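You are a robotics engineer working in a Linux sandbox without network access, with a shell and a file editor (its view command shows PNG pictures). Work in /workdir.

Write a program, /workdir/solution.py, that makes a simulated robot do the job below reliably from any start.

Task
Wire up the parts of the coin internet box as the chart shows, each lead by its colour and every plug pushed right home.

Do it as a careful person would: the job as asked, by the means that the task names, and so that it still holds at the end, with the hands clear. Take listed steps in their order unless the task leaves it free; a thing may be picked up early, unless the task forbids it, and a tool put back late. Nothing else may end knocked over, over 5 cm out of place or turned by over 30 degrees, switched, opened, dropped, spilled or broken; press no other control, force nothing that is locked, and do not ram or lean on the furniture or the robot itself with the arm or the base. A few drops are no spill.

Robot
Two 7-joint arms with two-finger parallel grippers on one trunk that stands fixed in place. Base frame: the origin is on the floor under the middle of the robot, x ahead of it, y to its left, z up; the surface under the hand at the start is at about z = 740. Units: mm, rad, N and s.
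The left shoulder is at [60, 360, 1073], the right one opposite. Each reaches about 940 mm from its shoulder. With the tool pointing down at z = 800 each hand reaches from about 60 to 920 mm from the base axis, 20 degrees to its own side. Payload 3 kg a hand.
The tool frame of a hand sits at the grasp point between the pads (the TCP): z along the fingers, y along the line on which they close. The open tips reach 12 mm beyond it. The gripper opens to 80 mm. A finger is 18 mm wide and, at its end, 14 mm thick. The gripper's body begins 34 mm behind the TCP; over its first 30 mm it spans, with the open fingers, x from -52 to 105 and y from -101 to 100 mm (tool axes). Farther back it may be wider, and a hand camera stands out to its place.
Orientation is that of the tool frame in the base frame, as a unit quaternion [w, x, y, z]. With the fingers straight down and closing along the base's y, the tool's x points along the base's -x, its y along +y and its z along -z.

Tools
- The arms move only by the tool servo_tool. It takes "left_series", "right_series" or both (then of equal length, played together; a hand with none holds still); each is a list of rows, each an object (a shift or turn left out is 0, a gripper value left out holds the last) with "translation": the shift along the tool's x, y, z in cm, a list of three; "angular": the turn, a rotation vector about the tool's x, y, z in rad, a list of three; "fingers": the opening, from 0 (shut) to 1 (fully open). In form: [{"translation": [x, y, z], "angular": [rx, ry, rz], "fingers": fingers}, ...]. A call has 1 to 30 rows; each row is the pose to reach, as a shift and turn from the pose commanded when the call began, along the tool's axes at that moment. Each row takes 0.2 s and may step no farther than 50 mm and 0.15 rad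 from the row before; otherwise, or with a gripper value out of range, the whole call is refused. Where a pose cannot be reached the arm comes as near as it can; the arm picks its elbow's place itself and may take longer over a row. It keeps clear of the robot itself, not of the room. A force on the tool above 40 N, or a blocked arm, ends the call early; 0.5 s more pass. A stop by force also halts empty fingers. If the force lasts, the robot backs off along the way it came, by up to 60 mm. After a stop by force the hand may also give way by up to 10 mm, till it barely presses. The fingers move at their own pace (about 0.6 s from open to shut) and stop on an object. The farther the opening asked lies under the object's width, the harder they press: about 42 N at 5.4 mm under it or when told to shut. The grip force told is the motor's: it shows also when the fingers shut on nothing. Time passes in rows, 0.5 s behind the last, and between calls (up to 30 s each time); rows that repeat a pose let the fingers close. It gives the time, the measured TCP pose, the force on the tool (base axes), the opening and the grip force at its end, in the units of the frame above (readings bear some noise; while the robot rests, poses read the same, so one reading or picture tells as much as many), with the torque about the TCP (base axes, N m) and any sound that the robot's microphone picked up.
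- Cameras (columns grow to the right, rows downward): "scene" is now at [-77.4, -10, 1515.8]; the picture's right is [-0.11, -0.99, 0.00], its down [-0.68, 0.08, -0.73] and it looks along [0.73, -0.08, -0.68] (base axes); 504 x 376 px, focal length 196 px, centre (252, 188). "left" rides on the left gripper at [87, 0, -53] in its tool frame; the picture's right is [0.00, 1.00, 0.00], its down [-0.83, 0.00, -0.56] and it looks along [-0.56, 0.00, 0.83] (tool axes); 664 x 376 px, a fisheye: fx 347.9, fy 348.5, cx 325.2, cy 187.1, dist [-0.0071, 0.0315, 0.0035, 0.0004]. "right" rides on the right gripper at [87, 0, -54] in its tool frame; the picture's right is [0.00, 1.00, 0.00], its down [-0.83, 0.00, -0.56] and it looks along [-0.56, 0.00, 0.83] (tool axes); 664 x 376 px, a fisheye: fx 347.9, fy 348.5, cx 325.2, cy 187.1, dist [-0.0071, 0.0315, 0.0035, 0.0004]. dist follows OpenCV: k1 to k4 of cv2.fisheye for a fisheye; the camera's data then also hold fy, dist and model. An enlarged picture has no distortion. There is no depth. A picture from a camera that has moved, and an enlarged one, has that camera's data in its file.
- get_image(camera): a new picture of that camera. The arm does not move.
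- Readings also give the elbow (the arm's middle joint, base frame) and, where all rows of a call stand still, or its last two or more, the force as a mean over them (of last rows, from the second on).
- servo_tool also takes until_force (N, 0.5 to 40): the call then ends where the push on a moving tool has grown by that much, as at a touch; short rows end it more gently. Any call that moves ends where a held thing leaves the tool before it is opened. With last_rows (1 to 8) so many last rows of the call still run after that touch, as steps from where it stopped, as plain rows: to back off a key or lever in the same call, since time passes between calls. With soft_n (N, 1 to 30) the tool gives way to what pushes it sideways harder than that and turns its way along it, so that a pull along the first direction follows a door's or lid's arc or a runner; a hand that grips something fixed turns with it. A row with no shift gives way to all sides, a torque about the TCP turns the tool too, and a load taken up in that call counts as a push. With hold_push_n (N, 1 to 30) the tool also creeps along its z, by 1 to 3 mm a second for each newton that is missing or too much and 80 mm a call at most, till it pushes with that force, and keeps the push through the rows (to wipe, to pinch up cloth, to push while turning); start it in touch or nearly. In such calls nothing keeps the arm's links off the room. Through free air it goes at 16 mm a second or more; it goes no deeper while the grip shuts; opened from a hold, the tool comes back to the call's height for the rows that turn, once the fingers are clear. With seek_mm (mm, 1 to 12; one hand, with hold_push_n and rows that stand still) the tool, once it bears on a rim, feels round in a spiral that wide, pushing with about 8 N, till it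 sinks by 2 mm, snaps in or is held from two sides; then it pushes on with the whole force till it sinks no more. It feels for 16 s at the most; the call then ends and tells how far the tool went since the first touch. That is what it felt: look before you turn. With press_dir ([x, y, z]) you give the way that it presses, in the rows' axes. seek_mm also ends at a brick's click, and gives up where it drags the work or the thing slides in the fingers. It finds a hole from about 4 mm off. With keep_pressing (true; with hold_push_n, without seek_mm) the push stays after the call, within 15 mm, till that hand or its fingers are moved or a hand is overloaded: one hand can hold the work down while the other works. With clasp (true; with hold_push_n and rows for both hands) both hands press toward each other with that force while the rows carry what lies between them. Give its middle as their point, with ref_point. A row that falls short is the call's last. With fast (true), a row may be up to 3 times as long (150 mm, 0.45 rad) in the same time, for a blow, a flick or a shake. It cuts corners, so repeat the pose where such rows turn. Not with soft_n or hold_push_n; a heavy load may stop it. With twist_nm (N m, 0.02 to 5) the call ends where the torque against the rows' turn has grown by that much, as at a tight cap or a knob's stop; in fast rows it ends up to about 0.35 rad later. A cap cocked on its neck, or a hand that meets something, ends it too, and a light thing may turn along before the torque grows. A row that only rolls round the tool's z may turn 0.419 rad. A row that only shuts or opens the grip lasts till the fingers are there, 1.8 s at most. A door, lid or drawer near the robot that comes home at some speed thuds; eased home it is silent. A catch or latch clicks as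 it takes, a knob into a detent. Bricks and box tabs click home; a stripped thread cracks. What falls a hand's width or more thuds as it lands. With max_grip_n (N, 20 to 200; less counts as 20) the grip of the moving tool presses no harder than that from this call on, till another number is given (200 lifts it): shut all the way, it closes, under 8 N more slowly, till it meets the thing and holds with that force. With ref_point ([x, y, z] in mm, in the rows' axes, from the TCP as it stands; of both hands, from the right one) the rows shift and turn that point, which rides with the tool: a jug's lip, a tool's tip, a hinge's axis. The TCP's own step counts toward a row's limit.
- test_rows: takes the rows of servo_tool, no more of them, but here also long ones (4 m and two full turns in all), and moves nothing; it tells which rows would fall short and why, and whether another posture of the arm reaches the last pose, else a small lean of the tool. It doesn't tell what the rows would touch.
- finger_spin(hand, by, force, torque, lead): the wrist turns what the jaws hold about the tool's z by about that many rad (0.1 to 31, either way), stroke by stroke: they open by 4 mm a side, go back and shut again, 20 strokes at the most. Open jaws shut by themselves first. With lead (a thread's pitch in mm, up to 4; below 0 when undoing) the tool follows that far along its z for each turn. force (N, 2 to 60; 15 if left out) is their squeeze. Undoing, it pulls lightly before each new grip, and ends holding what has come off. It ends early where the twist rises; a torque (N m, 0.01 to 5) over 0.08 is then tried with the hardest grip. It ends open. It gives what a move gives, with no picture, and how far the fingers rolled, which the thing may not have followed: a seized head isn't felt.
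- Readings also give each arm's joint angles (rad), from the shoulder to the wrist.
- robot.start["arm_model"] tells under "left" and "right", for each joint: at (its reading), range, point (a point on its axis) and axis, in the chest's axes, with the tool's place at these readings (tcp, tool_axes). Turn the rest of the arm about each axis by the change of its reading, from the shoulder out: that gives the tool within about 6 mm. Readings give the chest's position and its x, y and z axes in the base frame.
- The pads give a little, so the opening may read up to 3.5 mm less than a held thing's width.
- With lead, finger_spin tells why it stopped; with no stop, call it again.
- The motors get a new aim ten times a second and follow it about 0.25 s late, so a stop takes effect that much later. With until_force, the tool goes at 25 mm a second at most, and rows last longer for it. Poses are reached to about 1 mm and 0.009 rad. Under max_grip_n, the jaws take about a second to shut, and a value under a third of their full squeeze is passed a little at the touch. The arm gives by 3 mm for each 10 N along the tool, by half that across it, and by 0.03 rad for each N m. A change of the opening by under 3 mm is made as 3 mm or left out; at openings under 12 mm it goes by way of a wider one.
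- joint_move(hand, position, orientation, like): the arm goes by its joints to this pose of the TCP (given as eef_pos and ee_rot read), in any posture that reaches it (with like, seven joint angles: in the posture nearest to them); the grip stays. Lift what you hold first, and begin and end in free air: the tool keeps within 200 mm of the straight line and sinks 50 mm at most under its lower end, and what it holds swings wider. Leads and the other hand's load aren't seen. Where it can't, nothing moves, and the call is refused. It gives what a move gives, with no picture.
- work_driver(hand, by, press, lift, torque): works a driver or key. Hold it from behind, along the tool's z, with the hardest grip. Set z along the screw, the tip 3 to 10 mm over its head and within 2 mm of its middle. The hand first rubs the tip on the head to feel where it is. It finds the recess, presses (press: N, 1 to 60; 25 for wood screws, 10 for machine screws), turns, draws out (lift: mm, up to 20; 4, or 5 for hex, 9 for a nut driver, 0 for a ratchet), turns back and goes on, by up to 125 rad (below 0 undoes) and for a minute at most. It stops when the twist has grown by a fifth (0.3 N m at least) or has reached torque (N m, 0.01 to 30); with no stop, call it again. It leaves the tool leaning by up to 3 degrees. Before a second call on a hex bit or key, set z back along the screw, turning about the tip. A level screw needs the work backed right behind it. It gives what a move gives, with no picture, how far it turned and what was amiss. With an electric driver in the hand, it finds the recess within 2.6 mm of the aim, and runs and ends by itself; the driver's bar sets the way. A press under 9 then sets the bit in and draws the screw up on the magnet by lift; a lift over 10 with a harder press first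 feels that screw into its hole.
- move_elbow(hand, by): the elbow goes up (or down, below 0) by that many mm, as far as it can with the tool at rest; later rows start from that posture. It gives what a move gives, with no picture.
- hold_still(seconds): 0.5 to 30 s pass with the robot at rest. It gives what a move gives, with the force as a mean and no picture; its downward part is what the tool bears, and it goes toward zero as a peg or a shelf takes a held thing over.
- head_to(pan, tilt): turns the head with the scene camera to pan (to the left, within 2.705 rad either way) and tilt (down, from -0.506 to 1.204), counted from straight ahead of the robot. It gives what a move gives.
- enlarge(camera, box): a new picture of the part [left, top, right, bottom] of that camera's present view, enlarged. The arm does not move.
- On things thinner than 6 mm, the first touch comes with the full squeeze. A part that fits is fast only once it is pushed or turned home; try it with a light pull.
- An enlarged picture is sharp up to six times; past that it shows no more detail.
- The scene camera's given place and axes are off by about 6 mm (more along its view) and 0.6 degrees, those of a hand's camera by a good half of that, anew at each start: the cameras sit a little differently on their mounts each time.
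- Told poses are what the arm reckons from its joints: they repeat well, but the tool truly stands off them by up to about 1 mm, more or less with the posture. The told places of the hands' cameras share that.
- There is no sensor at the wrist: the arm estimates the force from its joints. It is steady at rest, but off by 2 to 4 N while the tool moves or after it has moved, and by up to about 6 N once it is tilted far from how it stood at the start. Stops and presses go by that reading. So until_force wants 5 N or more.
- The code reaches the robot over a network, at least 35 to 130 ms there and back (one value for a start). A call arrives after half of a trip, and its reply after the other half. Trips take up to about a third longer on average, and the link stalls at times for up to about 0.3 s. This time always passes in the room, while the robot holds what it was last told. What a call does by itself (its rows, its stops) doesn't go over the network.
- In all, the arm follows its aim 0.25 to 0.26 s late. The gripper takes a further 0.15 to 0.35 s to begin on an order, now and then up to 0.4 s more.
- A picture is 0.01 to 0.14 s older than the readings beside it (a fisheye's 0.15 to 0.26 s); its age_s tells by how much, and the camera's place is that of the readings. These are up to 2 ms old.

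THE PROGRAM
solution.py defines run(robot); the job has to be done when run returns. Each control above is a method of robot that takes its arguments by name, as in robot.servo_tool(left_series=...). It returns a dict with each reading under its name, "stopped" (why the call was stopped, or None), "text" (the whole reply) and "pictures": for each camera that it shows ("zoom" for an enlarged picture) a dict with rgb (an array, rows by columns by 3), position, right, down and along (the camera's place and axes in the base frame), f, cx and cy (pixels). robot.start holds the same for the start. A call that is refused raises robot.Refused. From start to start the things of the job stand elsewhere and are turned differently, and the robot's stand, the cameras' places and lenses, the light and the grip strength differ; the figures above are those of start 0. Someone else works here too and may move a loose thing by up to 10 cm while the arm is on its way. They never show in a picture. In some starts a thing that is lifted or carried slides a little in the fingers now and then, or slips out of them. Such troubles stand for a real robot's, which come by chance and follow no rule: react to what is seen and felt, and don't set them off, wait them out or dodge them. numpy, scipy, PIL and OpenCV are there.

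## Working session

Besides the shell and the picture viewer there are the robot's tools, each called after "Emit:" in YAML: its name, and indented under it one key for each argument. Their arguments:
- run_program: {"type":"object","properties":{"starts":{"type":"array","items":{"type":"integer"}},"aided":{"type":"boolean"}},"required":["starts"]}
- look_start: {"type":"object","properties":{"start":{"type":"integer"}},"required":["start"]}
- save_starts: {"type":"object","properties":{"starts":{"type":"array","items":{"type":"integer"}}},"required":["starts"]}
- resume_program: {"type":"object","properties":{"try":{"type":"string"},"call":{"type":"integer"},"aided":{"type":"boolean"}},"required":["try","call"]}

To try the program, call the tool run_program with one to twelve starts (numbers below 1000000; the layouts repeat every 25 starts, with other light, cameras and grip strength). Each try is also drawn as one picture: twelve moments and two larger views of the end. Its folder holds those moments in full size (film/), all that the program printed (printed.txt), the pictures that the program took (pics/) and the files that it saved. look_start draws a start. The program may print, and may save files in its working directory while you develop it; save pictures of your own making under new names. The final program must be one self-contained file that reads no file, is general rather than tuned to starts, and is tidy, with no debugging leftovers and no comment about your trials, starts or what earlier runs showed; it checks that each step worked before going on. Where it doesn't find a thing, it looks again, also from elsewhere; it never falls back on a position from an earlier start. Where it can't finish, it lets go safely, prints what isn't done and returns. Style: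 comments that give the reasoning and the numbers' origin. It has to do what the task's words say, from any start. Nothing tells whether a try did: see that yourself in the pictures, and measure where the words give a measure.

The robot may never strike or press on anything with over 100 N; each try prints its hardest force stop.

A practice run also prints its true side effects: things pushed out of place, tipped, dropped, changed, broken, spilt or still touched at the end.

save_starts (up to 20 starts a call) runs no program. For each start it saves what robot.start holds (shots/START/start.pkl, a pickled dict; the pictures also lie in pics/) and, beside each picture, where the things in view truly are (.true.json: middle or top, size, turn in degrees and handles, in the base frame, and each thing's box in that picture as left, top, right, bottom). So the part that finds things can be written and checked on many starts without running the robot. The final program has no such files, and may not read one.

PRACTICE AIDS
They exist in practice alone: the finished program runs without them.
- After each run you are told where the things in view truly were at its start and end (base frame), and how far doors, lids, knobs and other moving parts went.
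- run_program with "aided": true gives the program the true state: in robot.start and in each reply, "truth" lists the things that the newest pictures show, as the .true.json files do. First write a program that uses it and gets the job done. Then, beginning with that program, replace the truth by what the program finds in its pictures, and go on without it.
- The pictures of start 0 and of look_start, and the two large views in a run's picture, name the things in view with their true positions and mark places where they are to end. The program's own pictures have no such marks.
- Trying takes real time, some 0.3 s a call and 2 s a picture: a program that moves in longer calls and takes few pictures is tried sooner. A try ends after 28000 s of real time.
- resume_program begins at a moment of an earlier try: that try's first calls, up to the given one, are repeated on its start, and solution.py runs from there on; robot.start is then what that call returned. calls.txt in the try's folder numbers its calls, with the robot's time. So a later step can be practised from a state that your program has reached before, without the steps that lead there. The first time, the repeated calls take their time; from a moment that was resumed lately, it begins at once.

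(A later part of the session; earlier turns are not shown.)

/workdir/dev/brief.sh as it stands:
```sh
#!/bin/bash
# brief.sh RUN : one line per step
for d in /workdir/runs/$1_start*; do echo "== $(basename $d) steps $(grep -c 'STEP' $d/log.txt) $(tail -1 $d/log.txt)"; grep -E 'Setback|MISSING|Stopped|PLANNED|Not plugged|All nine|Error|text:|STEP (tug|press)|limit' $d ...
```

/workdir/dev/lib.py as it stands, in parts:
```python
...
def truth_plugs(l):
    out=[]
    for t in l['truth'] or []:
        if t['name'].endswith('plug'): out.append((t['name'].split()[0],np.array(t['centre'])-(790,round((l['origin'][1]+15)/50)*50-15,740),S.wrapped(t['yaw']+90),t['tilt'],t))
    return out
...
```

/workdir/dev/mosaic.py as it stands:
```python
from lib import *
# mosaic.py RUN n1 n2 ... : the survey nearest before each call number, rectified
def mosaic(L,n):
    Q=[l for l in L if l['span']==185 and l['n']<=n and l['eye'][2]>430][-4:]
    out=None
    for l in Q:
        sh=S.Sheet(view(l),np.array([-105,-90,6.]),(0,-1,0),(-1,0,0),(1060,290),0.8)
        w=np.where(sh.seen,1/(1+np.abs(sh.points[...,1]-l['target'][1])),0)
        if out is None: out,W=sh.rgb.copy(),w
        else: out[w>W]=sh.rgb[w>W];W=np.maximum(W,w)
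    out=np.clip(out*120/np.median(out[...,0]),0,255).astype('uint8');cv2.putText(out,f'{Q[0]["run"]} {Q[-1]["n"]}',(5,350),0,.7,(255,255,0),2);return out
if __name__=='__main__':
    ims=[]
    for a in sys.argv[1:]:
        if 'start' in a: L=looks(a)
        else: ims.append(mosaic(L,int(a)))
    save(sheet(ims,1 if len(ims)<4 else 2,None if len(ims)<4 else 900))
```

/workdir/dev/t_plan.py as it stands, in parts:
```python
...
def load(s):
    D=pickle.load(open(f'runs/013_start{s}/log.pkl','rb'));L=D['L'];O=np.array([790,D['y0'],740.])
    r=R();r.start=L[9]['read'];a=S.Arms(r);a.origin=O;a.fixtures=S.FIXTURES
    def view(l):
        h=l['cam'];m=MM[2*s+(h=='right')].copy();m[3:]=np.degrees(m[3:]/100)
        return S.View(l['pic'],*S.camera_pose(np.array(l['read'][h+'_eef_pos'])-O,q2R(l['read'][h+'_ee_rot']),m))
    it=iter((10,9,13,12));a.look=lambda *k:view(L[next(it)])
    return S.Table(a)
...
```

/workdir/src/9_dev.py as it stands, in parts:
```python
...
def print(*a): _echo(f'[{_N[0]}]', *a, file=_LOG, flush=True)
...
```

```bash
cd /workdir; dev/brief.sh 016 135 | sed 's/the force on the tool changed.*/asked/' | grep -v 'TABLE' | awk '{print}' | head -170
```

```text
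== 016_start101 steps 13 [310] real 877
[272] STEP tug white right [-118.0, -298.0] -76 pose [-130.0, -240.0, 13.0, -71.0, 0.0] o 24 c 1.1 [-180.0, -165.0, 16.0, -63.0, 0.0]
[310] All nine plugs are home.
== 016_start106 steps 13 [306] real 945
[306] All nine plugs are home.
== 016_start107 steps 11 [274] real 779
[274] All nine plugs are home.
== 016_start108 steps 37 [753] real 1869
[79] Setback: the right hand's way is not clear
[88] Setback: the right hand's way is not clear
[161] STEP press red right [-19.0, -238.0] 0 pose [-23.0, -238.0, 54.0, 0.0, 25.0] o 24 c 3.0 POWER UNIT 12V
[190] STEP press red right [-18.0, -355.0] 0 pose [-22.0, -355.0, 54.0, 0.0, 25.0] o 24 c 3.0 MODEM 12V
[219] STEP press red right [-17.0, -238.0] 0 pose [-21.0, -238.0, 54.0, 0.0, 25.0] o 24 c 6.0 POWER UNIT 12V
[248] STEP press red right [-21.0, -355.0] 0 pose [-25.0, -355.0, 54.0, 0.0, 25.0] o 24 c 6.0 MODEM 12V
[308] Setback: stopped in row 16 (right hand): asked
[470] Setback: the grip on the white plug reads 11.5 mm
[486] Setback: the grip on the white plug reads 11.5 mm
[502] Setback: the grip on the white plug reads 11.5 mm
[518] Setback: the grip on the white plug reads 11.5 mm
[552] Setback: the grip on the white plug reads 11.5 mm
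[568] Setback: the grip on the white plug reads 11.5 mm
[584] Setback: the grip on the white plug reads 11.5 mm
[619] Setback: stopped in row 6 (right hand): the held thing left the tool; the commanded pose is now the measured one
[651] STEP tug white right [-163.0, -253.0] -62 pose [-114.0, -201.0, 13.0, 87.0, 0.0] o 24 c 2.4 [-90.0, -96.0, 16.0, 58.0, 0.0]
[655] Setback: the right hand's way is not clear
[671] Setback: the grip on the white plug reads 19.2 mm
[687] Setback: the grip on the white plug reads 11.5 mm
[703] Setback: the grip on the white plug reads 11.5 mm
[753] All nine plugs are home.
== 016_start109 steps 19 [469] real 1309
[258] STEP press blue left [-18.0, 180.0] 0 pose [-28.0, 180.0, 55.0, 0.0, 31.0] o 27 c 3.6 ANTENNA LAN
[310] STEP press red right [-18.0, -238.0] 0 pose [-22.0, -238.0, 54.0, 0.0, 25.0] o 24 c 3.0 POWER UNIT 12V
[339] STEP press red right [-17.0, -355.0] 0 pose [-21.0, -355.0, 54.0, 0.0, 25.0] o 24 c 3.0 MODEM 12V
[347]    . servo r 26 {'until_force': 36.0} [-20.1, -354.9, 54.7] F [-6.7, 0.8, 0.9] o 11.1  row 17 (right hand): F passed its limit at
[368] STEP press red right [-17.0, -238.0] 0 pose [-21.0, -238.0, 54.0, 0.0, 25.0] o 24 c 6.0 POWER UNIT 12V
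[397] STEP press red right [-17.0, -355.0] 0 pose [-21.0, -355.0, 54.0, 0.0, 25.0] o 24 c 6.0 MODEM 12V
[469] All nine plugs are home.
== 016_start110 steps 24 [511] real 1684
[161] STEP tug blue right [-76.0, 173.0] 105 pose [-83.0, 26.0, 13.0, 28.0, 0.0] o 24 c 5.4 [-130.0, -94.0, 16.0, 51.0, 0.0]
[203] STEP tug blue right [-20.0, 114.0] 62 pose [-93.0, 20.0, 13.0, 38.0, 0.0] o 24 c 3.7 [-170.0, -25.0, 16.0, 41.0, 0.0]
[206] Setback: the fingers landed on something by the blue lead
[245] Setback: stopped in row 17 (right hand): asked
[251] Setback: stopped in row 2 (right hand): asked
[263] Setback: the left hand's way is not clear
[322] Setback: stopped in row 7 (right hand): asked
[334] STEP tug blue left [-31.0, 180.0] 39 pose [-97.0, 114.0, 13.0, 39.0, 0.0] o 24 c 3.6 [-180.0, -21.0, 16.0, 30.0, 0.0]
[363]    . servo l 30 {'until_force': 36.0} [-35.5, 179.5, 51.3] F [-5.3, 1.3, -0.8] o 14.2  row 15 (left hand): F passed its limit at 
[373]    . servo l 30 {'until_force': 36.0} [-30.3, 179.8, 55.2] F [-4.8, 2.2, -1.0] o 14.1  row 18 (left hand): F passed its limit at 
[375] Setback: the blue plug did not latch in ANTENNA LAN
[458] STEP tug white right [-138.0, -136.0] -82 pose [-143.0, -65.0, 13.0, 98.0, 0.0] o 24 c 1.3 [-180.0, 10.0, 16.0, 107.0, 0.0]
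[461] Setback: the fingers landed on something by the white lead
[472] STEP tug white right [-139.0, -135.0] -82 pose [-144.0, -58.0, 13.0, 96.0, 0.0] o 24 c 3.4 [-180.0, 17.0, 16.0, 106.0, 0.0]
[511] All nine plugs are home.
== 016_start112 steps 12 [302] real 854
[71]    . servo l 29 {'until_force': 36.0} [-19.5, 25.4, 52.5] F [-2.1, 0.1, 3.6] o 14.1 snap row 19 (left hand): F passed its limit at
[179] Setback: the red plug is no longer where it was
[187] Setback: the red plug is no longer where it was
[264] STEP tug red right [-88.0, -172.0] 52 pose [-114.0, -204.0, 13.0, 52.0, 0.0] o 24 c 0.6 [-150.0, -249.0, 16.0, 51.0, 0.0]
[302] All nine plugs are home.
== 016_start113 steps 21 [477] real 1461
[47] Setback: stopped in row 2 (right hand): the held thing left the tool; the commanded pose is now the measured one
[267] STEP press red right [-18.0, -355.0] 0 pose [-22.0, -355.0, 54.0, 0.0, 25.0] o 24 c 3.0 MODEM 12V
[275]    . servo r 26 {'until_force': 36.0} [-15.7, -355.3, 53.9] F [-8.2, -0.9, 1.3] o 11.0  row 25 (right hand): F passed its limit a
[337] Setback: the grey plug did not latch in TIMER COIN
[356] Setback: the grip on the blue plug reads 12.2 mm
[368] STEP tug grey left [-152.0, 104.0] -58 pose [-168.0, 142.0, 13.0, -106.0, 0.0] o 24 c 0.6 [-150.0, 187.0, 16.0, -103.0, 0.0]
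[438] STEP tug yellow left [-126.0, 63.0] 0 pose [-114.0, -14.0, 13.0, -90.0, 0.0] o 24 c 2.0 [-160.0, -104.0, 16.0, -101.0, 0.0]
[477] All nine plugs are home.
== 016_start114 steps 17 [376] real 1078
[307] STEP tug red right [-134.0, -132.0] 82 pose [-143.0, -190.0, 13.0, 95.0, 0.0] o 24 c 1.0 [-160.0, -265.0, 16.0, 79.0, 0.0]
[310] Setback: the fingers landed on something by the red lead
[321] STEP tug red right [-134.0, -132.0] 82 pose [-142.0, -197.0, 13.0, 97.0, 0.0] o 24 c 3.2 [-160.0, -272.0, 16.0, 79.0, 0.0]
[324] Setback: the fingers landed on something by the red lead
[376] All nine plugs are home.
== 016_start115 steps 17 [383] real 1192
[132] STEP tug red right [-21.0, -246.0] 55 pose [-82.0, -354.0, 13.0, 29.0, 0.0] o 24 c 4.3 [-190.0, -429.0, 16.0, 21.0, 0.0]
[383] All nine plugs are home.
== 016_start116 steps 15 [341] real 986
[341] All nine plugs are home.
== 016_start117 steps 20 [437] real 1195
[288] Setback: the grip on the yellow plug reads 12.5 mm
[304] Setback: the grip on the yellow plug reads 12.5 mm
[320] Setback: the grip on the yellow plug reads 12.5 mm
[337] Setback: stopped in row 1 (right hand): the held thing left the tool; the commanded pose is now the measured one
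[355] Setback: stopped in row 2 (right hand): the held thing left the tool; the commanded pose is now the measured one
[370] Setback: the grip on the yellow plug reads 12.3 mm
[381] STEP press white right [-18.0, -182.0] 0 pose [-22.0, -182.0, 54.0, 0.0, 25.0] o 29 c 3.0 POWER UNIT 5V
[437] Not plugged in: TIMER NET, MODEM LAN
```

```bash
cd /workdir
cat > dev/tilts.py <<'E'
from lib import *
# tilts.py RUN... : plugs that are tilted at surveys
for d in sorted(sum([glob.glob(f'runs/{a}_start*') if 'start' not in a else ['runs/'+a] for a in sys.argv[1:]],[])):
    L=pickle.load(open(d+'/log.pkl','rb')); last={}
    Q=[l for l in L if l['span']==185]
    out=[]
    for k in range(0,len(Q),4):
        P={}
        for l in Q[k:k+4]:
            for c,p,h,t,raw in truth_plugs(l): P[(c,tuple(p.round()))]=(c,p,h,t)
        s=' '.join(f'{c[0]}({p[0]:.0f},{p[1]:.0f},{p[2]:.0f})t{t:.0f}' for c,p,h,t in sorted(P.values(),key=lambda q:(q[0],q[1][1])) if t>35)
        if s!=last.get('s',''): out.append(f'[{Q[k]["n"]}] {s}')
        last['s']=s
    if out: print(d[5:],' | '.join(out)[:900])
E
python3 dev/tilts.py 015 016; python3 - <<'E'
import pickle
L=pickle.load(open('/workdir/runs/016_start117/log.pkl','rb'))
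print([t for t in L[-1]['truth'] if 'plug' in t['name']][:1])
E
```

```text
015_start0 [18] b(-105,-33,6)t90 b(-109,302,6)t90 g(-42,43,6)t90 r(-77,-524,6)t90 r(-38,-215,6)t90 w(-24,-414,6)t90 w(-41,-105,6)t90 y(-175,-423,6)t90 y(-156,172,6)t90 | [36] b(-105,-33,6)t90 b(-109,302,6)t90 g(-42,43,6)t90 r(-77,-524,6)t90 r(-38,-215,6)t90 w(-32,-387,7)t87 w(-121,-102,6)t90 y(-175,-423,6)t90 y(-156,172,6)t90 | [54] b(-105,-33,6)t90 b(-109,302,6)t90 g(-42,43,6)t90 r(-75,-530,6)t90 r(-150,-233,7)t87 w(-73,-394,7)t87 w(-121,-101,6)t90 y(-175,-423,6)t90 y(-156,172,6)t90 | [72] b(-105,-33,6)t90 b(-109,302,6)t90 g(-126,47,6)t90 r(-75,-530,6)t90 r(-150,-233,7)t87 w(-73,-394,7)t87 w(-121,-101,6)t90 y(-175,-423,6)t90 y(-156,172,6)t90 | [96] b(-105,-33,6)t90 b(-109,302,6)t90 g(-126,47,6)t90 r(-14,-355,43)t91 r(-132,-192,9)t88 w(-89,-400,6)t90 w(-121,-100,6)t90 y(-175,-423,6)t90 y(-156,172,6)t90 | [121] b(-105,-33,6)t90 b(-109,302,6)t90 g(-126,47,6)t90 r(-14,-355,43)t91 r(-15,-238,42)t93 w(-
015_start11 [18] b(-28,69,6)t90 b(-110,393,6)t90 g(-75,48,6)t90 r(-87,-534,6)t90 r(-29,-228,6)t90 w(-154,-318,6)t90 w(-191,-9,6)t90 y(-86,-451,6)t90 y(-85,140,8)t85 | [36] b(-28,69,6)t90 b(-110,393,6)t90 g(-76,47,6)t90 r(-87,-534,6)t90 r(-29,-228,6)t90 w(-154,-318,6)t90 w(-191,-9,6)t90 y(-112,-454,6)t90 y(-82,133,8)t85 | [54] b(-28,69,6)t90 b(-110,393,6)t90 g(-128,52,6)t90 r(-87,-534,6)t90 r(-29,-228,6)t90 w(-154,-318,6)t90 w(-191,-9,6)t90 y(-112,-453,6)t90 y(-131,129,7)t85 | [72] b(-28,69,6)t90 b(-110,393,6)t90 g(-128,52,6)t90 r(-88,-511,6)t88 r(-137,-204,6)t90 w(-154,-318,6)t90 w(-191,-9,6)t90 y(-113,-453,6)t90 y(-131,129,7)t85 | [90] b(-112,-15,8)t82 b(-97,315,6)t90 g(-128,53,6)t90 r(-88,-511,6)t88 r(-137,-204,6)t90 w(-154,-318,6)t90 w(-191,-9,6)t90 y(-113,-453,6)t90 y(-131,129,7)t85 | [108] b(-112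,-27,7)t87 b(-116,307,6)t90 g(-128,54,6)t90 r(-88,-511,6)t88 r(-137,-204,6)t90 w(-154,-318,6)t90 w(-
015_start2 [18] b(-125,25,6)t90 b(-84,357,6)t90 g(-82,70,6)t90 r(-43,-498,6)t90 r(-12,-189,6)t90 w(-18,-371,7)t88 w(-124,-78,6)t90 y(-152,-393,6)t90 y(-156,202,6)t90 | [36] b(-126,29,6)t90 b(-112,363,6)t90 g(-82,70,6)t90 r(-43,-498,6)t90 r(-12,-189,6)t90 w(-18,-371,7)t88 w(-124,-78,6)t90 y(-152,-393,6)t90 y(-156,202,6)t90 | [54] b(-126,29,6)t90 b(-112,363,6)t90 g(-82,70,6)t90 r(-122,-505,6)t90 r(-17,-220,6)t90 w(-38,-374,7)t87 w(-124,-78,6)t90 y(-152,-393,6)t90 y(-156,202,6)t90 | [72] b(-126,29,6)t90 b(-112,363,6)t90 g(-125,129,6)t88 r(-122,-505,6)t90 r(-17,-220,6)t90 w(-38,-374,7)t87 w(-124,-78,6)t90 y(-152,-393,6)t90 y(-156,202,6)t90 | [90] b(-126,29,6)t90 b(-112,363,6)t90 g(-125,129,6)t88 r(-123,-507,6)t90 r(-17,-220,6)t90 w(-119,-324,6)t90 w(-123,-21,6)t90 y(-152,-393,6)t90 y(-156,202,6)t90 | [116] b(-126,29,6)t90 b(-112,363,6)t90 g(-125,129,6)t88 r(-169,-735,6)t90 r(-116,-430,6)t90 w(-119,-324
015_start23 [18] b(-102,-47,6)t90 b(-111,288,6)t90 g(-100,58,6)t90 r(-98,-463,6)t90 r(-41,-157,6)t90 w(-26,-376,6)t90 w(-17,-65,6)t90 y(-120,-574,6)t90 y(-39,16,6)t90 | [36] b(-102,-47,6)t90 b(-111,288,6)t90 g(-100,58,6)t90 r(-131,-467,6)t90 r(-45,-179,6)t90 w(-26,-376,6)t90 w(-17,-65,6)t90 y(-120,-574,6)t90 y(-39,16,6)t90 | [54] b(-102,-47,6)t90 b(-111,288,6)t90 g(-100,58,6)t90 r(-132,-467,6)t90 r(-45,-178,6)t90 w(-26,-376,6)t90 w(-17,-65,6)t90 y(-120,-574,6)t90 y(-142,11,6)t90 | [72] b(-102,-47,6)t90 b(-111,288,6)t90 g(-100,58,6)t90 r(-136,-512,6)t90 r(-132,-210,6)t90 w(-26,-376,6)t90 w(-17,-65,6)t90 y(-120,-574,6)t90 y(-142,11,6)t90 | [92] b(-102,-47,6)t90 b(-111,288,6)t90 g(-100,58,6)t90 r(-136,-512,6)t90 r(-132,-210,6)t90 w(-128,-372,6)t90 w(-31,-91,6)t90 y(-120,-574,6)t90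 y(-142,11,6)t90 | [110] b(-102,-47,6)t90 b(-111,288,6)t90 g(-100,58,6)t90 r(-142,-522,6)t90 r(-134,-214,6)t90 w(-125,-499,8
015_start24 [18] b(-239,0,-13)t59 b(-132,307,6)t90 g(-41,61,6)t90 r(-59,-484,6)t90 r(-121,-179,6)t90 w(-64,-372,6)t90 w(-76,-61,6)t90 y(-153,-492,6)t90 y(-194,101,6)t90 | [36] b(-239,0,-13)t59 b(-132,307,6)t90 g(-41,61,6)t90 r(-59,-484,6)t90 r(-121,-179,6)t90 w(-65,-358,6)t90 w(-120,-53,6)t90 y(-153,-492,6)t90 y(-194,101,6)t90 | [54] b(-239,0,-13)t59 b(-132,307,6)t90 g(-41,61,6)t90 r(-59,-484,6)t90 r(-122,-179,6)t90 w(-119,-363,6)t90 w(-120,-53,6)t90 y(-153,-492,6)t90 y(-194,101,6)t90 | [72] b(-239,0,-13)t59 b(-132,307,6)t90 g(-41,61,6)t90 r(-120,-440,6)t90 r(-123,-137,6)t90 w(-125,-363,6)t90 w(-120,-52,6)t90 y(-153,-492,6)t90 y(-194,101,6)t90 | [90] b(-239,0,-13)t59 b(-132,307,6)t90 g(-118,62,6)t90 r(-120,-440,6)t90 r(-123,-137,6)t90 w(-125,-363,6)t90 w(-120,-52,6)t90 y(-153,-492,6)t90 y(-194,101,6)t90 | [108] b(-152,158,7)t88 b(-91,453,6)t90 g(-118,62,6)t90 r(-120,-440,6)t90 r(-123,-137,6)t90 w(-1
015_start3 [18] b(-114,-47,6)t90 b(-153,286,6)t90 g(-47,76,6)t90 r(-48,-458,6)t90 r(-143,-162,6)t90 w(-77,-348,6)t90 w(-66,-38,6)t90 y(-182,-440,6)t90 y(-142,153,6)t90 | [36] b(-114,-47,6)t90 b(-153,286,6)t90 g(-47,76,6)t90 r(-118,-467,6)t90 r(-143,-163,6)t90 w(-77,-348,6)t90 w(-66,-38,6)t90 y(-182,-440,6)t90 y(-142,153,6)t90 | [54] b(-114,-47,6)t90 b(-153,286,6)t90 g(-47,76,6)t90 r(-118,-467,6)t90 r(-143,-163,6)t90 w(-119,-349,7)t88 w(-71,-53,6)t90 y(-182,-440,6)t90 y(-142,153,6)t90 | [72] b(-114,-47,6)t90 b(-153,286,6)t90 g(-111,87,6)t90 r(-118,-467,6)t90 r(-143,-163,6)t90 w(-119,-349,7)t88 w(-71,-53,6)t90 y(-182,-440,6)t90 y(-142,153,6)t90 | [95] b(-114,-47,6)t90 b(-153,286,6)t90 g(-111,87,6)t90 r(-118,-467,6)t90 r(-143,-163,6)t90 w(-15,-182,44)t88 w(-71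,-53,6)t90 y(-182,-440,6)t90 y(-142,153,6)t90 | [118] b(-114,-47,6)t90 b(-153,286,6)t90 g(-111,87,6)t90 r(-14,-355,43)t90 r(-144,-160,6)t90 w(-1
015_start4 [18] b(-19,4,6)t90 b(-24,339,6)t90 g(-78,6,6)t90 r(-153,-486,6)t90 r(-139,-175,6)t90 w(-28,-389,6)t90 w(-108,-88,6)t90 y(-188,-408,6)t90 y(-190,187,6)t90 | [36] b(-19,4,6)t90 b(-24,339,6)t90 g(-121,33,6)t90 r(-153,-486,6)t90 r(-139,-175,6)t90 w(-28,-389,6)t90 w(-108,-88,6)t90 y(-188,-408,6)t90 y(-190,187,6)t90 | [54] b(-19,4,6)t90 b(-24,339,6)t90 g(-121,33,6)t90 r(-153,-486,6)t90 r(-139,-175,6)t90 w(-121,-391,6)t88 w(-108,-88,6)t90 y(-188,-408,6)t90 y(-190,187,6)t90 | [72] b(-21,29,6)t90 b(-105,350,6)t90 g(-125,25,6)t90 r(-153,-486,6)t90 r(-139,-175,6)t90 w(-121,-391,6)t88 w(-108,-88,6)t90 y(-188,-408,6)t90 y(-190,187,6)t90 | [114] b(-21,29,6)t90 b(-105,350,6)t90 g(-12,78,43)t90 r(-153,-486,6)t90 r(-139,-175,6)t90 w(-121,-391,6)t88 w(-108,-88,6)t90 y(-188,-408,6)t90 y(-190,187,6)t90 | [139] b(-21,29,6)t90 b(-105,350,6)t90 g(-12,78,43)t90 r(-14,-355,43)t90 r(-140,-152,6)t90 w(-119,-397,6)
015_start5 [18] b(-171,-103,6)t90 b(-23,171,6)t90 g(-100,19,6)t90 r(-157,-407,6)t90 r(-134,-96,6)t90 w(-97,-335,6)t90 w(-18,-35,7)t88 y(-40,-466,6)t90 y(-55,127,6)t90 | [36] b(-171,-103,6)t90 b(-23,171,6)t90 g(-100,19,6)t90 r(-157,-407,6)t90 r(-134,-96,6)t90 w(-123,-337,6)t90 w(-24,-45,7)t88 y(-40,-466,6)t90 y(-54,122,6)t90 | [54] b(-188,-121,6)t90 b(-29,172,6)t90 g(-99,19,6)t90 r(-157,-407,6)t90 r(-134,-96,6)t90 w(-119,-331,6)t90 w(-71,-27,7)t88 y(-41,-457,6)t90 y(-119,128,7)t86 | [74] b(-188,-121,6)t90 b(-29,172,6)t90 g(-101,19,6)t90 r(-157,-407,6)t90 r(-134,-96,6)t90 w(-121,-346,6)t90 w(-87,-38,7)t88 y(-111,-464,6)t90 y(-119,124,8)t85 | [97] b(-188,-121,6)t90 b(-29,172,6)t90 g(-101,19,6)t90 r(-157,-407,6)t90 r(-134,-96,6)t90 w(-15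,-182,43)t90 w(-93,-32,6)t88 y(-120,-456,6)t90 y(-121,134,6)t90 | [111] b(-188,-121,6)t90 b(-29,172,6)t90 g(-101,19,6)t90 r(-157,-407,6)t90 r(-134,-96,6)t90 w(-15,-182,
016_start101 [18] b(-188,-67,6)t90 b(-132,263,6)t90 g(-35,46,6)t90 r(-72,-534,6)t90 r(-18,-227,6)t90 w(-55,-298,6)t90 w(-103,10,6)t90 y(-172,-531,6)t90 y(-156,64,6)t90 | [36] b(-188,-67,6)t90 b(-132,263,6)t90 g(-35,46,6)t90 r(-72,-534,6)t90 r(-18,-227,6)t90 w(-120,-298,6)t90 w(-103,5,6)t90 y(-172,-531,6)t90 y(-156,64,6)t90 | [54] b(-188,-67,6)t90 b(-143,266,6)t90 g(-133,83,6)t90 r(-72,-534,6)t90 r(-18,-227,6)t90 w(-120,-298,6)t90 w(-103,5,6)t90 y(-172,-531,6)t90 y(-156,64,6)t90 | [72] b(-188,-67,6)t90 b(-143,266,6)t90 g(-133,83,6)t90 r(-78,-501,6)t90 r(-118,-197,8)t84 w(-120,-298,6)t90 w(-103,5,6)t90 y(-172,-531,6)t90 y(-156,64,6)t90 | [96] b(-188,-67,6)t90 b(-143,266,6)t90 g(-133,83,6)t90 r(-78,-501,6)t90 r(-118,-196,8)t83 w(-119,-296,6)t90 w(-14,-78,43)t90 y(-172,-531,6)t90 y(-156,64,6)t90 | [121] b(-188,-67,6)t90 b(-143,266,6)t90 g(-12,78,43)t90 r(-78,-501,6)t90 r(-118,-196,8)t83 w(-119,-296,6)t90
016_start106 [18] b(-145,-33,6)t90 b(-149,301,6)t90 g(-70,36,6)t90 r(-147,-428,6)t90 r(-127,-118,6)t90 w(-25,-324,6)t90 w(-30,-13,6)t90 y(-65,-473,6)t90 y(-46,122,6)t90 | [36] b(-145,-33,6)t90 b(-149,301,6)t90 g(-70,36,6)t90 r(-147,-428,6)t90 r(-127,-118,6)t90 w(-25,-324,6)t90 w(-30,-13,6)t90 y(-108,-498,6)t90 y(-46,89,6)t90 | [54] b(-145,-33,6)t90 b(-149,301,6)t90 g(-118,47,6)t90 r(-147,-428,6)t90 r(-127,-118,6)t90 w(-25,-324,6)t90 w(-30,-13,6)t90 y(-108,-498,6)t90 y(-46,89,6)t90 | [74] b(-145,-33,6)t90 b(-149,301,6)t90 g(-118,47,6)t90 r(-147,-428,6)t90 r(-127,-118,6)t90 w(-160,-247,6)t90 w(-23,4,7)t88 y(-108,-498,6)t90 y(-46,89,6)t90 | [92] b(-145,-33,6)t90 b(-149,301,6)t90 g(-118,47,6)t90 r(-147,-428,6)t90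 r(-127,-118,6)t90 w(-160,-247,6)t90 w(-58,26,6)t89 y(-106,-415,6)t90 y(-166,174,6)t90 | [115] b(-145,-33,6)t90 b(-149,301,6)t90 g(-12,78,43)t91 r(-147,-428,6)t90 r(-127,-118,6)t90 w(-160,-247,6)
016_start107 [18] b(-138,23,6)t90 b(-112,356,6)t90 g(-103,54,6)t90 r(-34,-460,6)t90 r(-138,-170,7)t88 w(-144,-351,6)t90 w(-134,-58,6)t90 y(-160,-444,6)t90 y(-163,151,6)t90 | [36] b(-138,23,6)t90 b(-112,356,6)t90 g(-103,54,6)t90 r(-119,-501,6)t90 r(-137,-192,6)t90 w(-144,-351,6)t90 w(-134,-58,6)t90 y(-160,-444,6)t90 y(-163,151,6)t90 | [59] b(-138,23,6)t90 b(-112,356,6)t90 g(-103,54,6)t90 r(-14,-355,43)t91 r(-137,-162,6)t90 w(-144,-351,6)t90 w(-134,-58,6)t90 y(-160,-444,6)t90 y(-163,151,6)t90 | [83] b(-138,23,6)t90 b(-112,356,6)t90 g(-12,78,43)t91 r(-14,-355,43)t91 r(-137,-162,6)t90 w(-144,-351,6)t90 w(-134,-58,6)t90 y(-160,-444,6)t90 y(-163,151,6)t90 | [108] b(-126,-46,7)t88 b(-13,180,43)t89 g(-12,78,43)t91 r(-14,-355,43)t91 r(-137,-162,6)t90 w(-144,-355,6)t90 w(-133,-67,6)t90 y(-160,-444,6)t90 y(-165,151,6)t90 | [134] b(-13,26,42)t91 b(-13,180,43)t90 g(-12,78,43)t91 r(-14,-355,43)t91 r(-137,-162,6)t9
016_start108 [18] b(-145,-4,6)t90 b(-124,331,6)t90 g(-50,15,6)t90 r(-24,-436,6)t90 r(-41,-125,6)t90 w(-71,-393,6)t90 w(-83,-82,6)t90 y(-193,-421,6)t90 y(-189,174,6)t90 | [36] b(-145,-4,6)t90 b(-124,331,6)t90 g(-50,15,6)t90 r(-24,-436,6)t90 r(-41,-125,6)t90 w(-75,-380,6)t90 w(-120,-81,6)t90 y(-193,-421,6)t90 y(-189,174,6)t90 | [54] b(-145,-4,6)t90 b(-124,331,6)t90 g(-115,47,6)t90 r(-24,-436,6)t90 r(-41,-125,6)t90 w(-75,-380,6)t90 w(-120,-81,6)t90 y(-193,-421,6)t90 y(-189,174,6)t90 | [72] b(-145,-4,6)t90 b(-124,331,6)t90 g(-115,47,6)t90 r(-36,-411,6)t89 r(-160,-133,6)t90 w(-76,-381,6)t90 w(-120,-81,6)t90 y(-193,-421,6)t90 y(-189,174,6)t90 | [108] b(-145,-4,6)t90 b(-124,331,6)t90 g(-115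,47,6)t90 r(-125,-435,6)t90 r(-164,-132,6)t90 w(-76,-383,6)t90 w(-121,-80,6)t90 y(-193,-421,6)t90 y(-189,174,6)t90 | [132] b(-145,-4,6)t90 b(-124,331,6)t90 g(-115,47,6)t90 r(-14,-355,43)t91 r(-168,-137,6)t90 w(-76,-383,6)
016_start109 [18] b(-132,30,6)t90 b(-64,358,6)t90 g(-42,63,6)t90 r(-38,-369,6)t90 r(-35,-58,6)t90 w(-71,-345,6)t90 w(-105,-36,6)t90 y(-135,-542,6)t90 y(-173,52,6)t90 | [36] b(-132,30,6)t90 b(-64,358,6)t90 g(-42,63,6)t90 r(-38,-369,6)t90 r(-35,-58,6)t90 w(-119,-345,6)t90 w(-106,-42,6)t90 y(-135,-542,6)t90 y(-173,52,6)t90 | [54] b(-132,30,6)t90 b(-117,364,6)t90 g(-42,63,6)t90 r(-38,-369,6)t90 r(-35,-58,6)t90 w(-119,-345,6)t90 w(-106,-42,6)t90 y(-135,-542,6)t90 y(-173,52,6)t90 | [72] b(-132,30,6)t90 b(-117,364,6)t90 g(-42,63,6)t90 r(-117,-419,6)t90 r(-57,-126,6)t90 w(-119,-345,6)t90 w(-106,-42,6)t90 y(-135,-542,6)t90 y(-173,52,6)t90 | [90] b(-132,30,6)t90 b(-117,364,6)t90 g(-120,126,6)t88 r(-117,-419,6)t90 r(-57,-126,6)t90 w(-119,-345,6)t90 w(-106,-42,6)t90 y(-135,-542,6)t90 y(-173,52,6)t90 | [108] b(-132,30,6)t90 b(-117,364,6)t90 g(-120,126,6)t88 r(-98,-522,6)t90 r(-119,-229,7)t87 w(-119,-346,6)t90 w(-
016_start110 [18] b(-21,-158,6)t90 b(-45,174,6)t90 g(-95,49,6)t90 r(-121,-498,6)t90 r(-115,-187,6)t90 w(-38,-279,6)t90 w(-71,30,6)t90 y(-195,-466,6)t90 y(-181,129,6)t90 | [36] b(-21,-158,6)t90 b(-45,174,6)t90 g(-125,60,6)t90 r(-121,-498,6)t90 r(-115,-187,6)t90 w(-38,-279,6)t90 w(-71,30,6)t90 y(-195,-466,6)t90 y(-181,129,6)t90 | [54] b(-21,-158,6)t90 b(-45,174,6)t90 g(-125,60,6)t90 r(-121,-498,6)t90 r(-115,-187,6)t90 w(-32,-292,6)t90 w(-121,-3,6)t90 y(-195,-466,6)t90 y(-181,129,6)t90 | [72] b(-34,-118,6)t90 b(-123,198,7)t88 g(-125,60,6)t90 r(-121,-498,6)t90 r(-115,-187,6)t90 w(-32,-292,6)t90 w(-121,-3,6)t90 y(-195,-466,6)t90 y(-181,129,6)t90 | [90] b(-140,-139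,7)t85 b(-125,174,7)t88 g(-126,59,6)t90 r(-121,-498,6)t90 r(-115,-187,6)t90 w(-32,-292,6)t90 w(-121,-3,6)t90 y(-195,-466,6)t90 y(-181,129,6)t90 | [108] b(-142,-140,7)t86 b(-125,175,7)t88 g(-127,61,6)t90 r(-121,-498,6)t90 r(-115,-187,6)t90 w(-129,
016_start112 [18] b(-124,-61,6)t90 b(-130,273,6)t90 g(-51,24,6)t90 r(-124,-476,6)t90 r(-102,-166,6)t90 w(-88,-353,6)t90 w(-91,-42,6)t90 y(-175,-420,6)t90 y(-195,174,6)t90 | [36] b(-124,-61,6)t90 b(-130,273,6)t90 g(-51,24,6)t90 r(-124,-476,6)t90 r(-102,-165,6)t90 w(-90,-293,7)t87 w(-153,3,6)t90 y(-175,-420,6)t90 y(-195,174,6)t90 | [54] b(-124,-61,6)t90 b(-130,273,6)t90 g(-161,70,6)t90 r(-124,-476,6)t90 r(-102,-165,6)t90 w(-90,-293,7)t87 w(-153,3,6)t90 y(-175,-420,6)t90 y(-195,174,6)t90 | [79] b(-13,26,42)t92 b(-125,266,6)t90 g(-164,64,6)t90 r(-124,-476,6)t90 r(-102,-165,6)t90 w(-90,-293,7)t87 w(-153,3,6)t90 y(-175,-420,6)t90 y(-195,174,6)t90 | [102] b(-13,26,43)t91 b(-13,180,43)t90 g(-156,52,6)t88 r(-124,-476,6)t90 r(-102,-165,6)t90 w(-90,-293,7)t87 w(-153,3,6)t90 y(-175,-420,6)t90 y(-195,174,6)t90 | [127] b(-13,26,43)t91 b(-13,180,43)t90 g(-12,78,43)t91 r(-124,-476,6)t90 r(-102,-165,6)t90 w(-90,-293,
016_start113 [18] b(-107,32,6)t90 b(-120,366,6)t90 g(-55,68,6)t90 r(-132,-427,6)t90 r(-115,-116,6)t90 w(-68,-349,6)t90 w(-83,-38,6)t90 y(-53,-450,6)t90 y(-46,144,6)t90 | [36] b(-107,32,6)t90 b(-120,366,6)t90 g(-55,68,6)t90 r(-132,-427,6)t90 r(-115,-116,6)t90 w(-70,-346,6)t90 w(-121,-45,6)t90 y(-53,-450,6)t90 y(-46,144,6)t90 | [52] b(-107,32,6)t90 b(-120,366,6)t90 g(-55,68,6)t90 r(-132,-427,6)t90 r(-115,-116,6)t90 w(-70,-346,6)t90 w(-121,-45,6)t90 y(-43,-452,6)t90 y(-46,143,6)t90 | [70] b(-107,32,6)t90 b(-120,366,6)t90 g(-55,68,6)t90 r(-132,-427,6)t90 r(-114,-117,6)t90 w(-158,-345,6)t90 w(-123,-46,6)t90 y(-43,-452,6)t90 y(-46,143,6)t90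 | [88] b(-107,32,6)t90 b(-120,366,6)t90 g(-55,68,6)t90 r(-132,-427,6)t90 r(-114,-117,6)t90 w(-158,-345,6)t90 w(-123,-46,6)t90 y(-43,-450,6)t90 y(-133,134,6)t90 | [106] b(-107,32,6)t90 b(-120,366,6)t90 g(-157,73,6)t90 r(-132,-427,6)t90 r(-114,-117,6)t90 w(-158,-345,6)t90
016_start114 [18] b(-132,-37,6)t90 b(-148,297,6)t90 g(-66,69,6)t90 r(-120,-397,6)t90 r(-17,-103,7)t87 w(-30,-303,6)t90 w(-31,9,6)t90 y(-193,-439,6)t90 y(-190,156,6)t90 | [36] b(-132,-37,6)t90 b(-148,297,6)t90 g(-119,89,6)t90 r(-120,-397,6)t90 r(-17,-103,7)t87 w(-30,-303,6)t90 w(-31,9,6)t90 y(-193,-439,6)t90 y(-190,156,6)t90 | [54] b(-132,-37,6)t90 b(-148,297,6)t90 g(-119,89,6)t90 r(-121,-398,6)t90 r(-40,-109,6)t88 w(-111,-299,8)t90 w(-30,0,6)t90 y(-193,-439,6)t90 y(-190,156,6)t90 | [72] b(-132,-37,6)t90 b(-148,297,6)t90 g(-119,89,6)t90 r(-122,-401,6)t90 r(-35,-107,6)t90 w(-87,-391,6)t90 w(-114,-87,6)t90 y(-193,-439,6)t90 y(-190,156,6)t90 | [92] b(-132,-37,6)t90 b(-148,297,6)t90 g(-119,89,6)t90 r(-121,-399,6)t90 r(-38,-105,7)t87 w(-144,-359,6)t90 w(-111,-68,6)t90 y(-193,-439,6)t90 y(-190,156,6)t90 | [110] b(-132,-37,6)t90 b(-148,297,6)t90 g(-119,89,6)t90 r(-111,-434,6)t90 r(-124,-130,6)t90 w(-148,-370
016_start115 [18] b(-121,14,6)t90 b(-73,346,6)t90 g(-79,16,6)t90 r(-49,-528,6)t90 r(-12,-224,6)t90 w(-20,-447,6)t89 w(-37,-137,6)t90 y(-80,-456,6)t90 y(-96,139,6)t90 | [36] b(-121,14,6)t90 b(-73,346,6)t90 g(-79,16,6)t90 r(-49,-528,6)t90 r(-12,-224,6)t90 w(-20,-447,6)t89 w(-37,-137,6)t90 y(-110,-457,6)t90 y(-95,134,6)t90 | [54] b(-121,10,6)t90 b(-115,345,6)t90 g(-79,16,6)t90 r(-49,-528,6)t90 r(-12,-224,6)t90 w(-20,-447,6)t89 w(-37,-137,6)t90 y(-110,-457,6)t90 y(-95,134,6)t90 | [72] b(-121,10,6)t90 b(-115,345,6)t90 g(-79,16,6)t90 r(-121,-529,6)t90 r(-18,-250,6)t90 w(-23,-446,6)t90 w(-38,-137,6)t90 y(-110,-457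,6)t90 y(-95,134,6)t90 | [90] b(-121,10,6)t90 b(-115,345,6)t90 g(-79,16,6)t90 r(-121,-530,6)t90 r(-20,-247,6)t90 w(-40,-401,6)t88 w(-128,-115,6)t90 y(-110,-457,6)t90 y(-95,134,6)t90 | [108] b(-121,10,6)t90 b(-115,345,6)t90 g(-79,16,6)t90 r(-121,-530,6)t90 r(-20,-247,6)t90 w(-153,-401,6)t90 w(-131,-
016_start116 [18] b(-124,-55,6)t90 b(-128,280,6)t90 g(-43,43,6)t90 r(-29,-508,6)t90 r(-25,-197,6)t90 w(-41,-364,9)t93 w(-82,-56,6)t90 y(-160,-467,6)t90 y(-149,128,6)t90 | [36] b(-124,-55,6)t90 b(-128,280,6)t90 g(-43,43,6)t90 r(-29,-508,6)t90 r(-25,-197,6)t90 w(-41,-384,10)t92 w(-120,-118,6)t90 y(-160,-467,6)t90 y(-149,128,6)t90 | [54] b(-124,-55,6)t90 b(-128,280,6)t90 g(-43,43,6)t90 r(-121,-526,6)t90 r(-24,-237,6)t90 w(-100,-404,10)t89 w(-120,-115,6)t90 y(-160,-467,6)t90 y(-149,128,6)t90 | [72] b(-124,-55,6)t90 b(-128,280,6)t90 g(-111,63,6)t90 r(-121,-526,6)t90 r(-24,-237,6)t90 w(-100,-404,10)t89 w(-120,-115,6)t90 y(-160,-467,6)t90 y(-149,128,6)t90 | [90] b(-124,-55,6)t90 b(-128,280,6)t90 g(-111,63,6)t90 r(-124,-532,6)t90 r(-118,-235,6)t90 w(-100,-404,10)t89 w(-120,-115,6)t90 y(-160,-467,6)t90 y(-149,128,6)t90 | [113] b(-124,-55,6)t90 b(-128,280,6)t90 g(-111,63,6)t90 r(-14,-355,43)t90 r(-104,-210,6)t
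016_start117 [18] b(-187,-60,6)t90 b(-172,275,6)t90 g(-67,73,6)t90 r(-54,-513,6)t90 r(-125,-210,6)t90 w(-54,-402,7)t87 w(-60,-91,6)t90 y(-13,-507,6)t90 y(-106,81,6)t90 | [36] b(-187,-60,6)t90 b(-172,275,6)t90 g(-67,73,6)t90 r(-120,-514,6)t90 r(-126,-210,6)t90 w(-54,-402,7)t87 w(-60,-91,6)t90 y(-13,-507,6)t90 y(-106,81,6)t90 | [54] b(-187,-60,6)t90 b(-172,275,6)t90 g(-130,125,6)t90 r(-120,-514,6)t90 r(-126,-210,6)t90 w(-54,-402,7)t87 w(-60,-91,6)t90 y(-13,-507,6)t90 y(-106,81,6)t90 | [72] b(-187,-60,6)t90 b(-172,275,6)t90 g(-130,125,6)t90 r(-120,-514,6)t90 r(-125,-210,6)t90 w(-58,-386,6)t90 w(-119,-89,7)t86 y(-13,-507,6)t90 y(-106,81,6)t90 | [90] b(-187,-60,6)t90 b(-172,275,6)t90 g(-130,125,6)t90 r(-120,-514,6)t90 r(-126,-210,6)t90 w(-120,-406,7)t87 w(-118,-102,7)t84 y(-13,-507,6)t90 y(-106,81,6)t90 | [108] b(-187,-60,6)t90 b(-172,275,6)t90 g(-130,125,6)t90 r(-120,-515,6)t90 r(-126,-210,6)t90 w(-120,-
[{'name': 'blue plug', 'centre': [777.0, 165.0, 783.0], 'size': [15.0, 13.0, 51.0], 'yaw': -89.0, 'tilt': 90, 'foot_top_z': [776.0, 790.0]}]
```

```bash
cd /workdir; rm dev/tilts.py
cat > dev/steps.sh <<'E'
#!/bin/bash
# steps.sh RUN_startS [from] [to]: compact steps
grep -E 'STEP|Setback|PLANNED' /workdir/runs/$1/log.txt | sed 's/\.0\b//g; s/the force on the tool changed.*/asked/; s/; the commanded.*//; s/STEP //; s/, /,/g' | awk -v a=${2:-0} -v b=${3:-9999} '{n=substr($1,2)+0; if(n>=a&&n<=b) print}'
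E
chmod +x dev/steps.sh; dev/steps.sh 016_start117 90; python3 dev/mosaic.py 016_start117 128 146 275 437
```

```text
[96] fetch yellow right [-14,-505] -81 pose [-14,-505,23,9,25] o 64 c 1.1 [-120,-585,23,22,25]
[114] plug in grey left [-130,128] -99 pose [-129,131,17,-99,25] o 28 c 0 TIMER COIN
[138] plug in red right [-119,-515] -74 pose [-120,-511,19,-74,25] o 28 c 1 MODEM 12V
[162] plug in blue left [-172,274] 87 pose [-173,265,18,75,31] o 37 c 1.3 ANTENNA LAN
[186] plug in blue left [-188,-51] -92 pose [-188,-47,17,-92,25] o 31 c 0 TIMER ANT
[212] plug in red right [-127,-210] 77 pose [-128,-213,19,77,25] o 28 c 2.1 POWER UNIT 12V
[235] plug in white right [-116,-390] -86 pose [-117,-386,19,-74,25] o 39 c 2.2 POWER UNIT 5V
[259] plug in white right [-126,-14] 129 pose [-123,-17,17,141,25] o 34 c 0.5 TIMER 5V
[284] plug in yellow right [-200,-388] -85 pose [-201,-384,17,-85,25] o 31 c 0 MODEM LAN
[288] Setback: the grip on the yellow plug reads 12.5 mm
[300] plug in yellow right [-200,-388] -85 pose [-200,-381,18,-85,28] o 31 c 2.3 MODEM LAN
[304] Setback: the grip on the yellow plug reads 12.5 mm
[316] plug in yellow right [-199,-388] -86 pose [-200,-384,17,-74,25] o 37 c 4.5 MODEM LAN
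[320] Setback: the grip on the yellow plug reads 12.5 mm
[332] fetch yellow right [-202,-387] -86 pose [-202,-387,23,4,25] o 64 c 0.4 [-160,-385,23,22,25]
[337] Setback: stopped in row 1 (right hand): the held thing left the tool
[350] fetch yellow right [-202,-380] -85 pose [-202,-380,23,5,25] o 64 c 2.4 [-160,-375,23,22,25]
[355] Setback: stopped in row 2 (right hand): the held thing left the tool
[366] plug in yellow right [-205,-373] -85 pose [-205,-369,17,-85,25] o 31 c 0 MODEM LAN
[370] Setback: the grip on the yellow plug reads 12.3 mm
[381] press white right [-18,-182] 0 pose [-22,-182,54,0,25] o 29 c 3 POWER UNIT 5V
[411] fetch yellow left [-103,37] 114 pose [-104,37,23,24,25] o 64 c 12.4 [-120,4,23,-22,25]
```

View /workdir/dev/t.png

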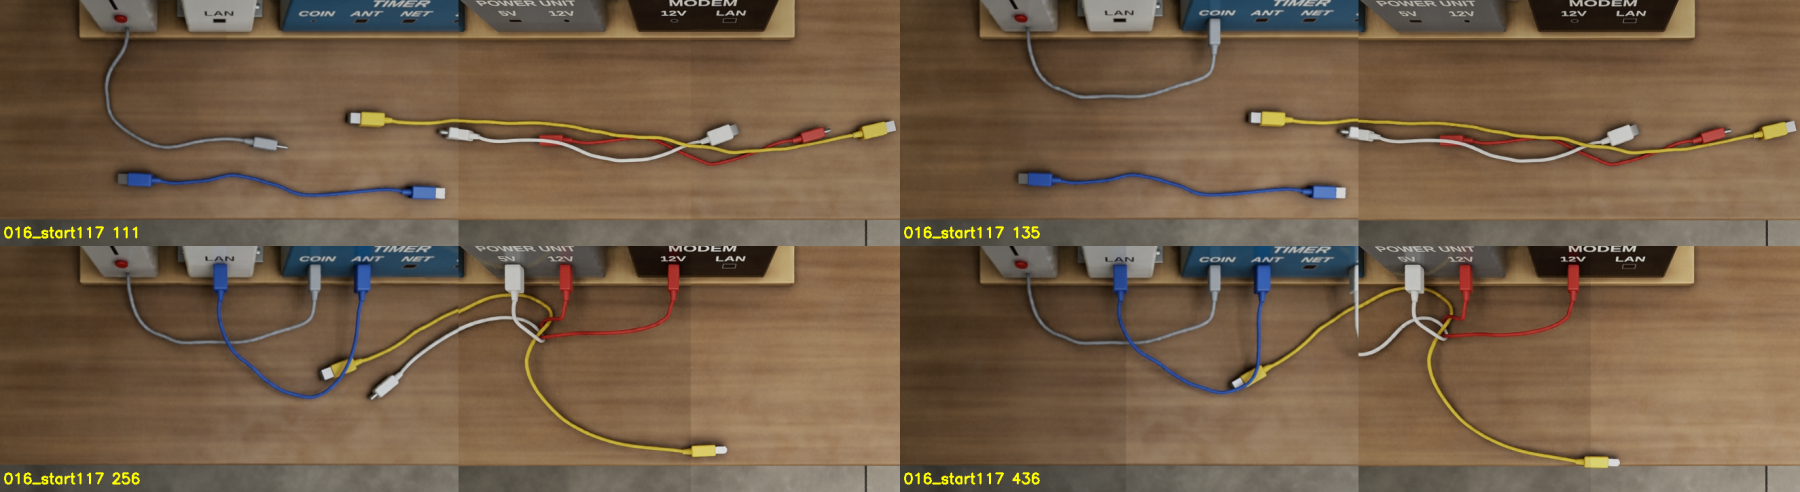

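```bash
cd /workdir; dev/steps.sh 016_start108 60 110; grep -E '^\[(7[6-9]|8[0-9])\]' runs/016_start108/log.txt | cut -c1-170 | head -8; echo; dev/steps.sh 015_start4 70 205 | grep -B1 Setback; grep 'test:' runs/015_start4/log.txt | cut -c1-260; echo; cat dev/seats.py
```

```text
[60] fetch red right [-40,-125] 93 pose [-41,-125,23,3,25] o 64 c 1.1 [-160,-138,23,-22,25]
[78] fetch red right [-35,-412] -61 pose [-36,-412,23,29,25] o 64 c 0.8 [-120,-432,23,29,25]
[79] Setback: the right hand's way is not clear
[87] fetch red right [-36,-412] -60 pose [-37,-413,24,30,29] o 64 c 3.1 [-121,-433,24,30,29]
[88] Setback: the right hand's way is not clear
[96] fetch red right [-36,-412] -61 pose [-36,-413,23,22,25] o 64 c 5.3 [-120,-433,23,22,25]
[76]    . servo l 6  [-229.7, 396.6, 399.6] F [-0.6, -1.7, 2.5] o 79.9   t 121.4 J [-0.0, 1.7, -0.1]
[77]    . servo r 8  [-70.4, -413.0, 231.9] F [0.2, -0.9, -0.7] o 79.9   t 123.6 J [0.3, 1.3, -0.2]
[78] STEP fetch red right [-35.0, -412.0] -61 pose [-36.0, -412.0, 23.0, 29.0, 25.0] o 64 c 0.8 [-120.0, -432.0, 23.0, 29.0, 25.0]
[79] Setback: the right hand's way is not clear
[80]    . servo ll 9  [-126.3, 173.6, 399.9] F [-1.5, -2.0, 1.3] o 79.9   t 126.2 J [0.0, 1.8, 0.2]
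[84] TABLE b(-143,0|-94|1.2) b(-123,330|87|1.2) g(-114,50|-80|1.0) r(-36,-414|-62|1.0) r(-159,-137|90|1.0) wU(-76,-384|-66|1.1) w(-120,-80|74|1.0) y(-193,-421|-90|1.1) y(
[85]    . servo l 6  [-229.5, 396.7, 400.1] F [-0.5, -0.7, 1.7] o 79.9   t 131.6 J [-0.0, 1.7, -0.1]
[86]    . servo r 8  [-70.3, -414.0, 232.2] F [0.3, -0.4, -0.6] o 79.9   t 133.7 J [0.3, 1.3, -0.2]

[78] fetch blue right [-21,31] -69 pose [-24,29,24,187,-33] o 64 c 6.2 [-155,85,24,188,-33]
[79] Setback: the blue lead is out of the right arm's reach
[87] fetch blue right [-21,30] -69 pose [-26,29,24,187,-36] o 64 c 8.7 [-157,84,24,188,-36]
[88] Setback: the blue lead is out of the right arm's reach
--
[191] plug in blue right [-42,36] -7 pose [-46,36,17,-7,25] o 31 c 0 TIMER ANT
[192] Setback: the right hand's way is not clear
[200] plug in blue right [-41,35] -7 pose [-48,36,18,-7,28] o 31 c 2.3 TIMER ANT
[201] Setback: the right hand's way is not clear
[79]    test: right hand would fall short: row 4, 5, 6, 7 (row 4: joint 7 at its end (1 is at the shoulder); short by 2.0 mm and 0.367 rad; another posture of the arm reaches the last pose)
[88]    test: right hand would fall short: row 4, 5, 6 (row 4: joint 7 at its end (1 is at the shoulder); short by 2.0 mm and 0.262 rad; another posture of the arm reaches the last pose)

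from lib import *
for run in sys.argv[1:]:
    H={}
    for l in looks(run):
        for name in l['seated']:
            s=[k for k in S.SOCKETS if k.name==name][0]
            T=[t for t in truth_plugs(l) if t[0]==s.colour and np.linalg.norm(t[1]-(-14,s.y,43))<25]
            if T:
                t=T[0];off=(s.kind.tip-10)/2;v=(round(t[1][0]-off+14,1),int(t[2]),t[3])
                if name not in H or H[name][-1][1:]!=v: H.setdefault(name,[]).append((l['n'],*v))
    print(run)
    for k,v in H.items(): print('  ',k,' '.join(f'{n}:{x:+.1f}/{h}/{t}' for n,x,h,t in v)[:250])
```

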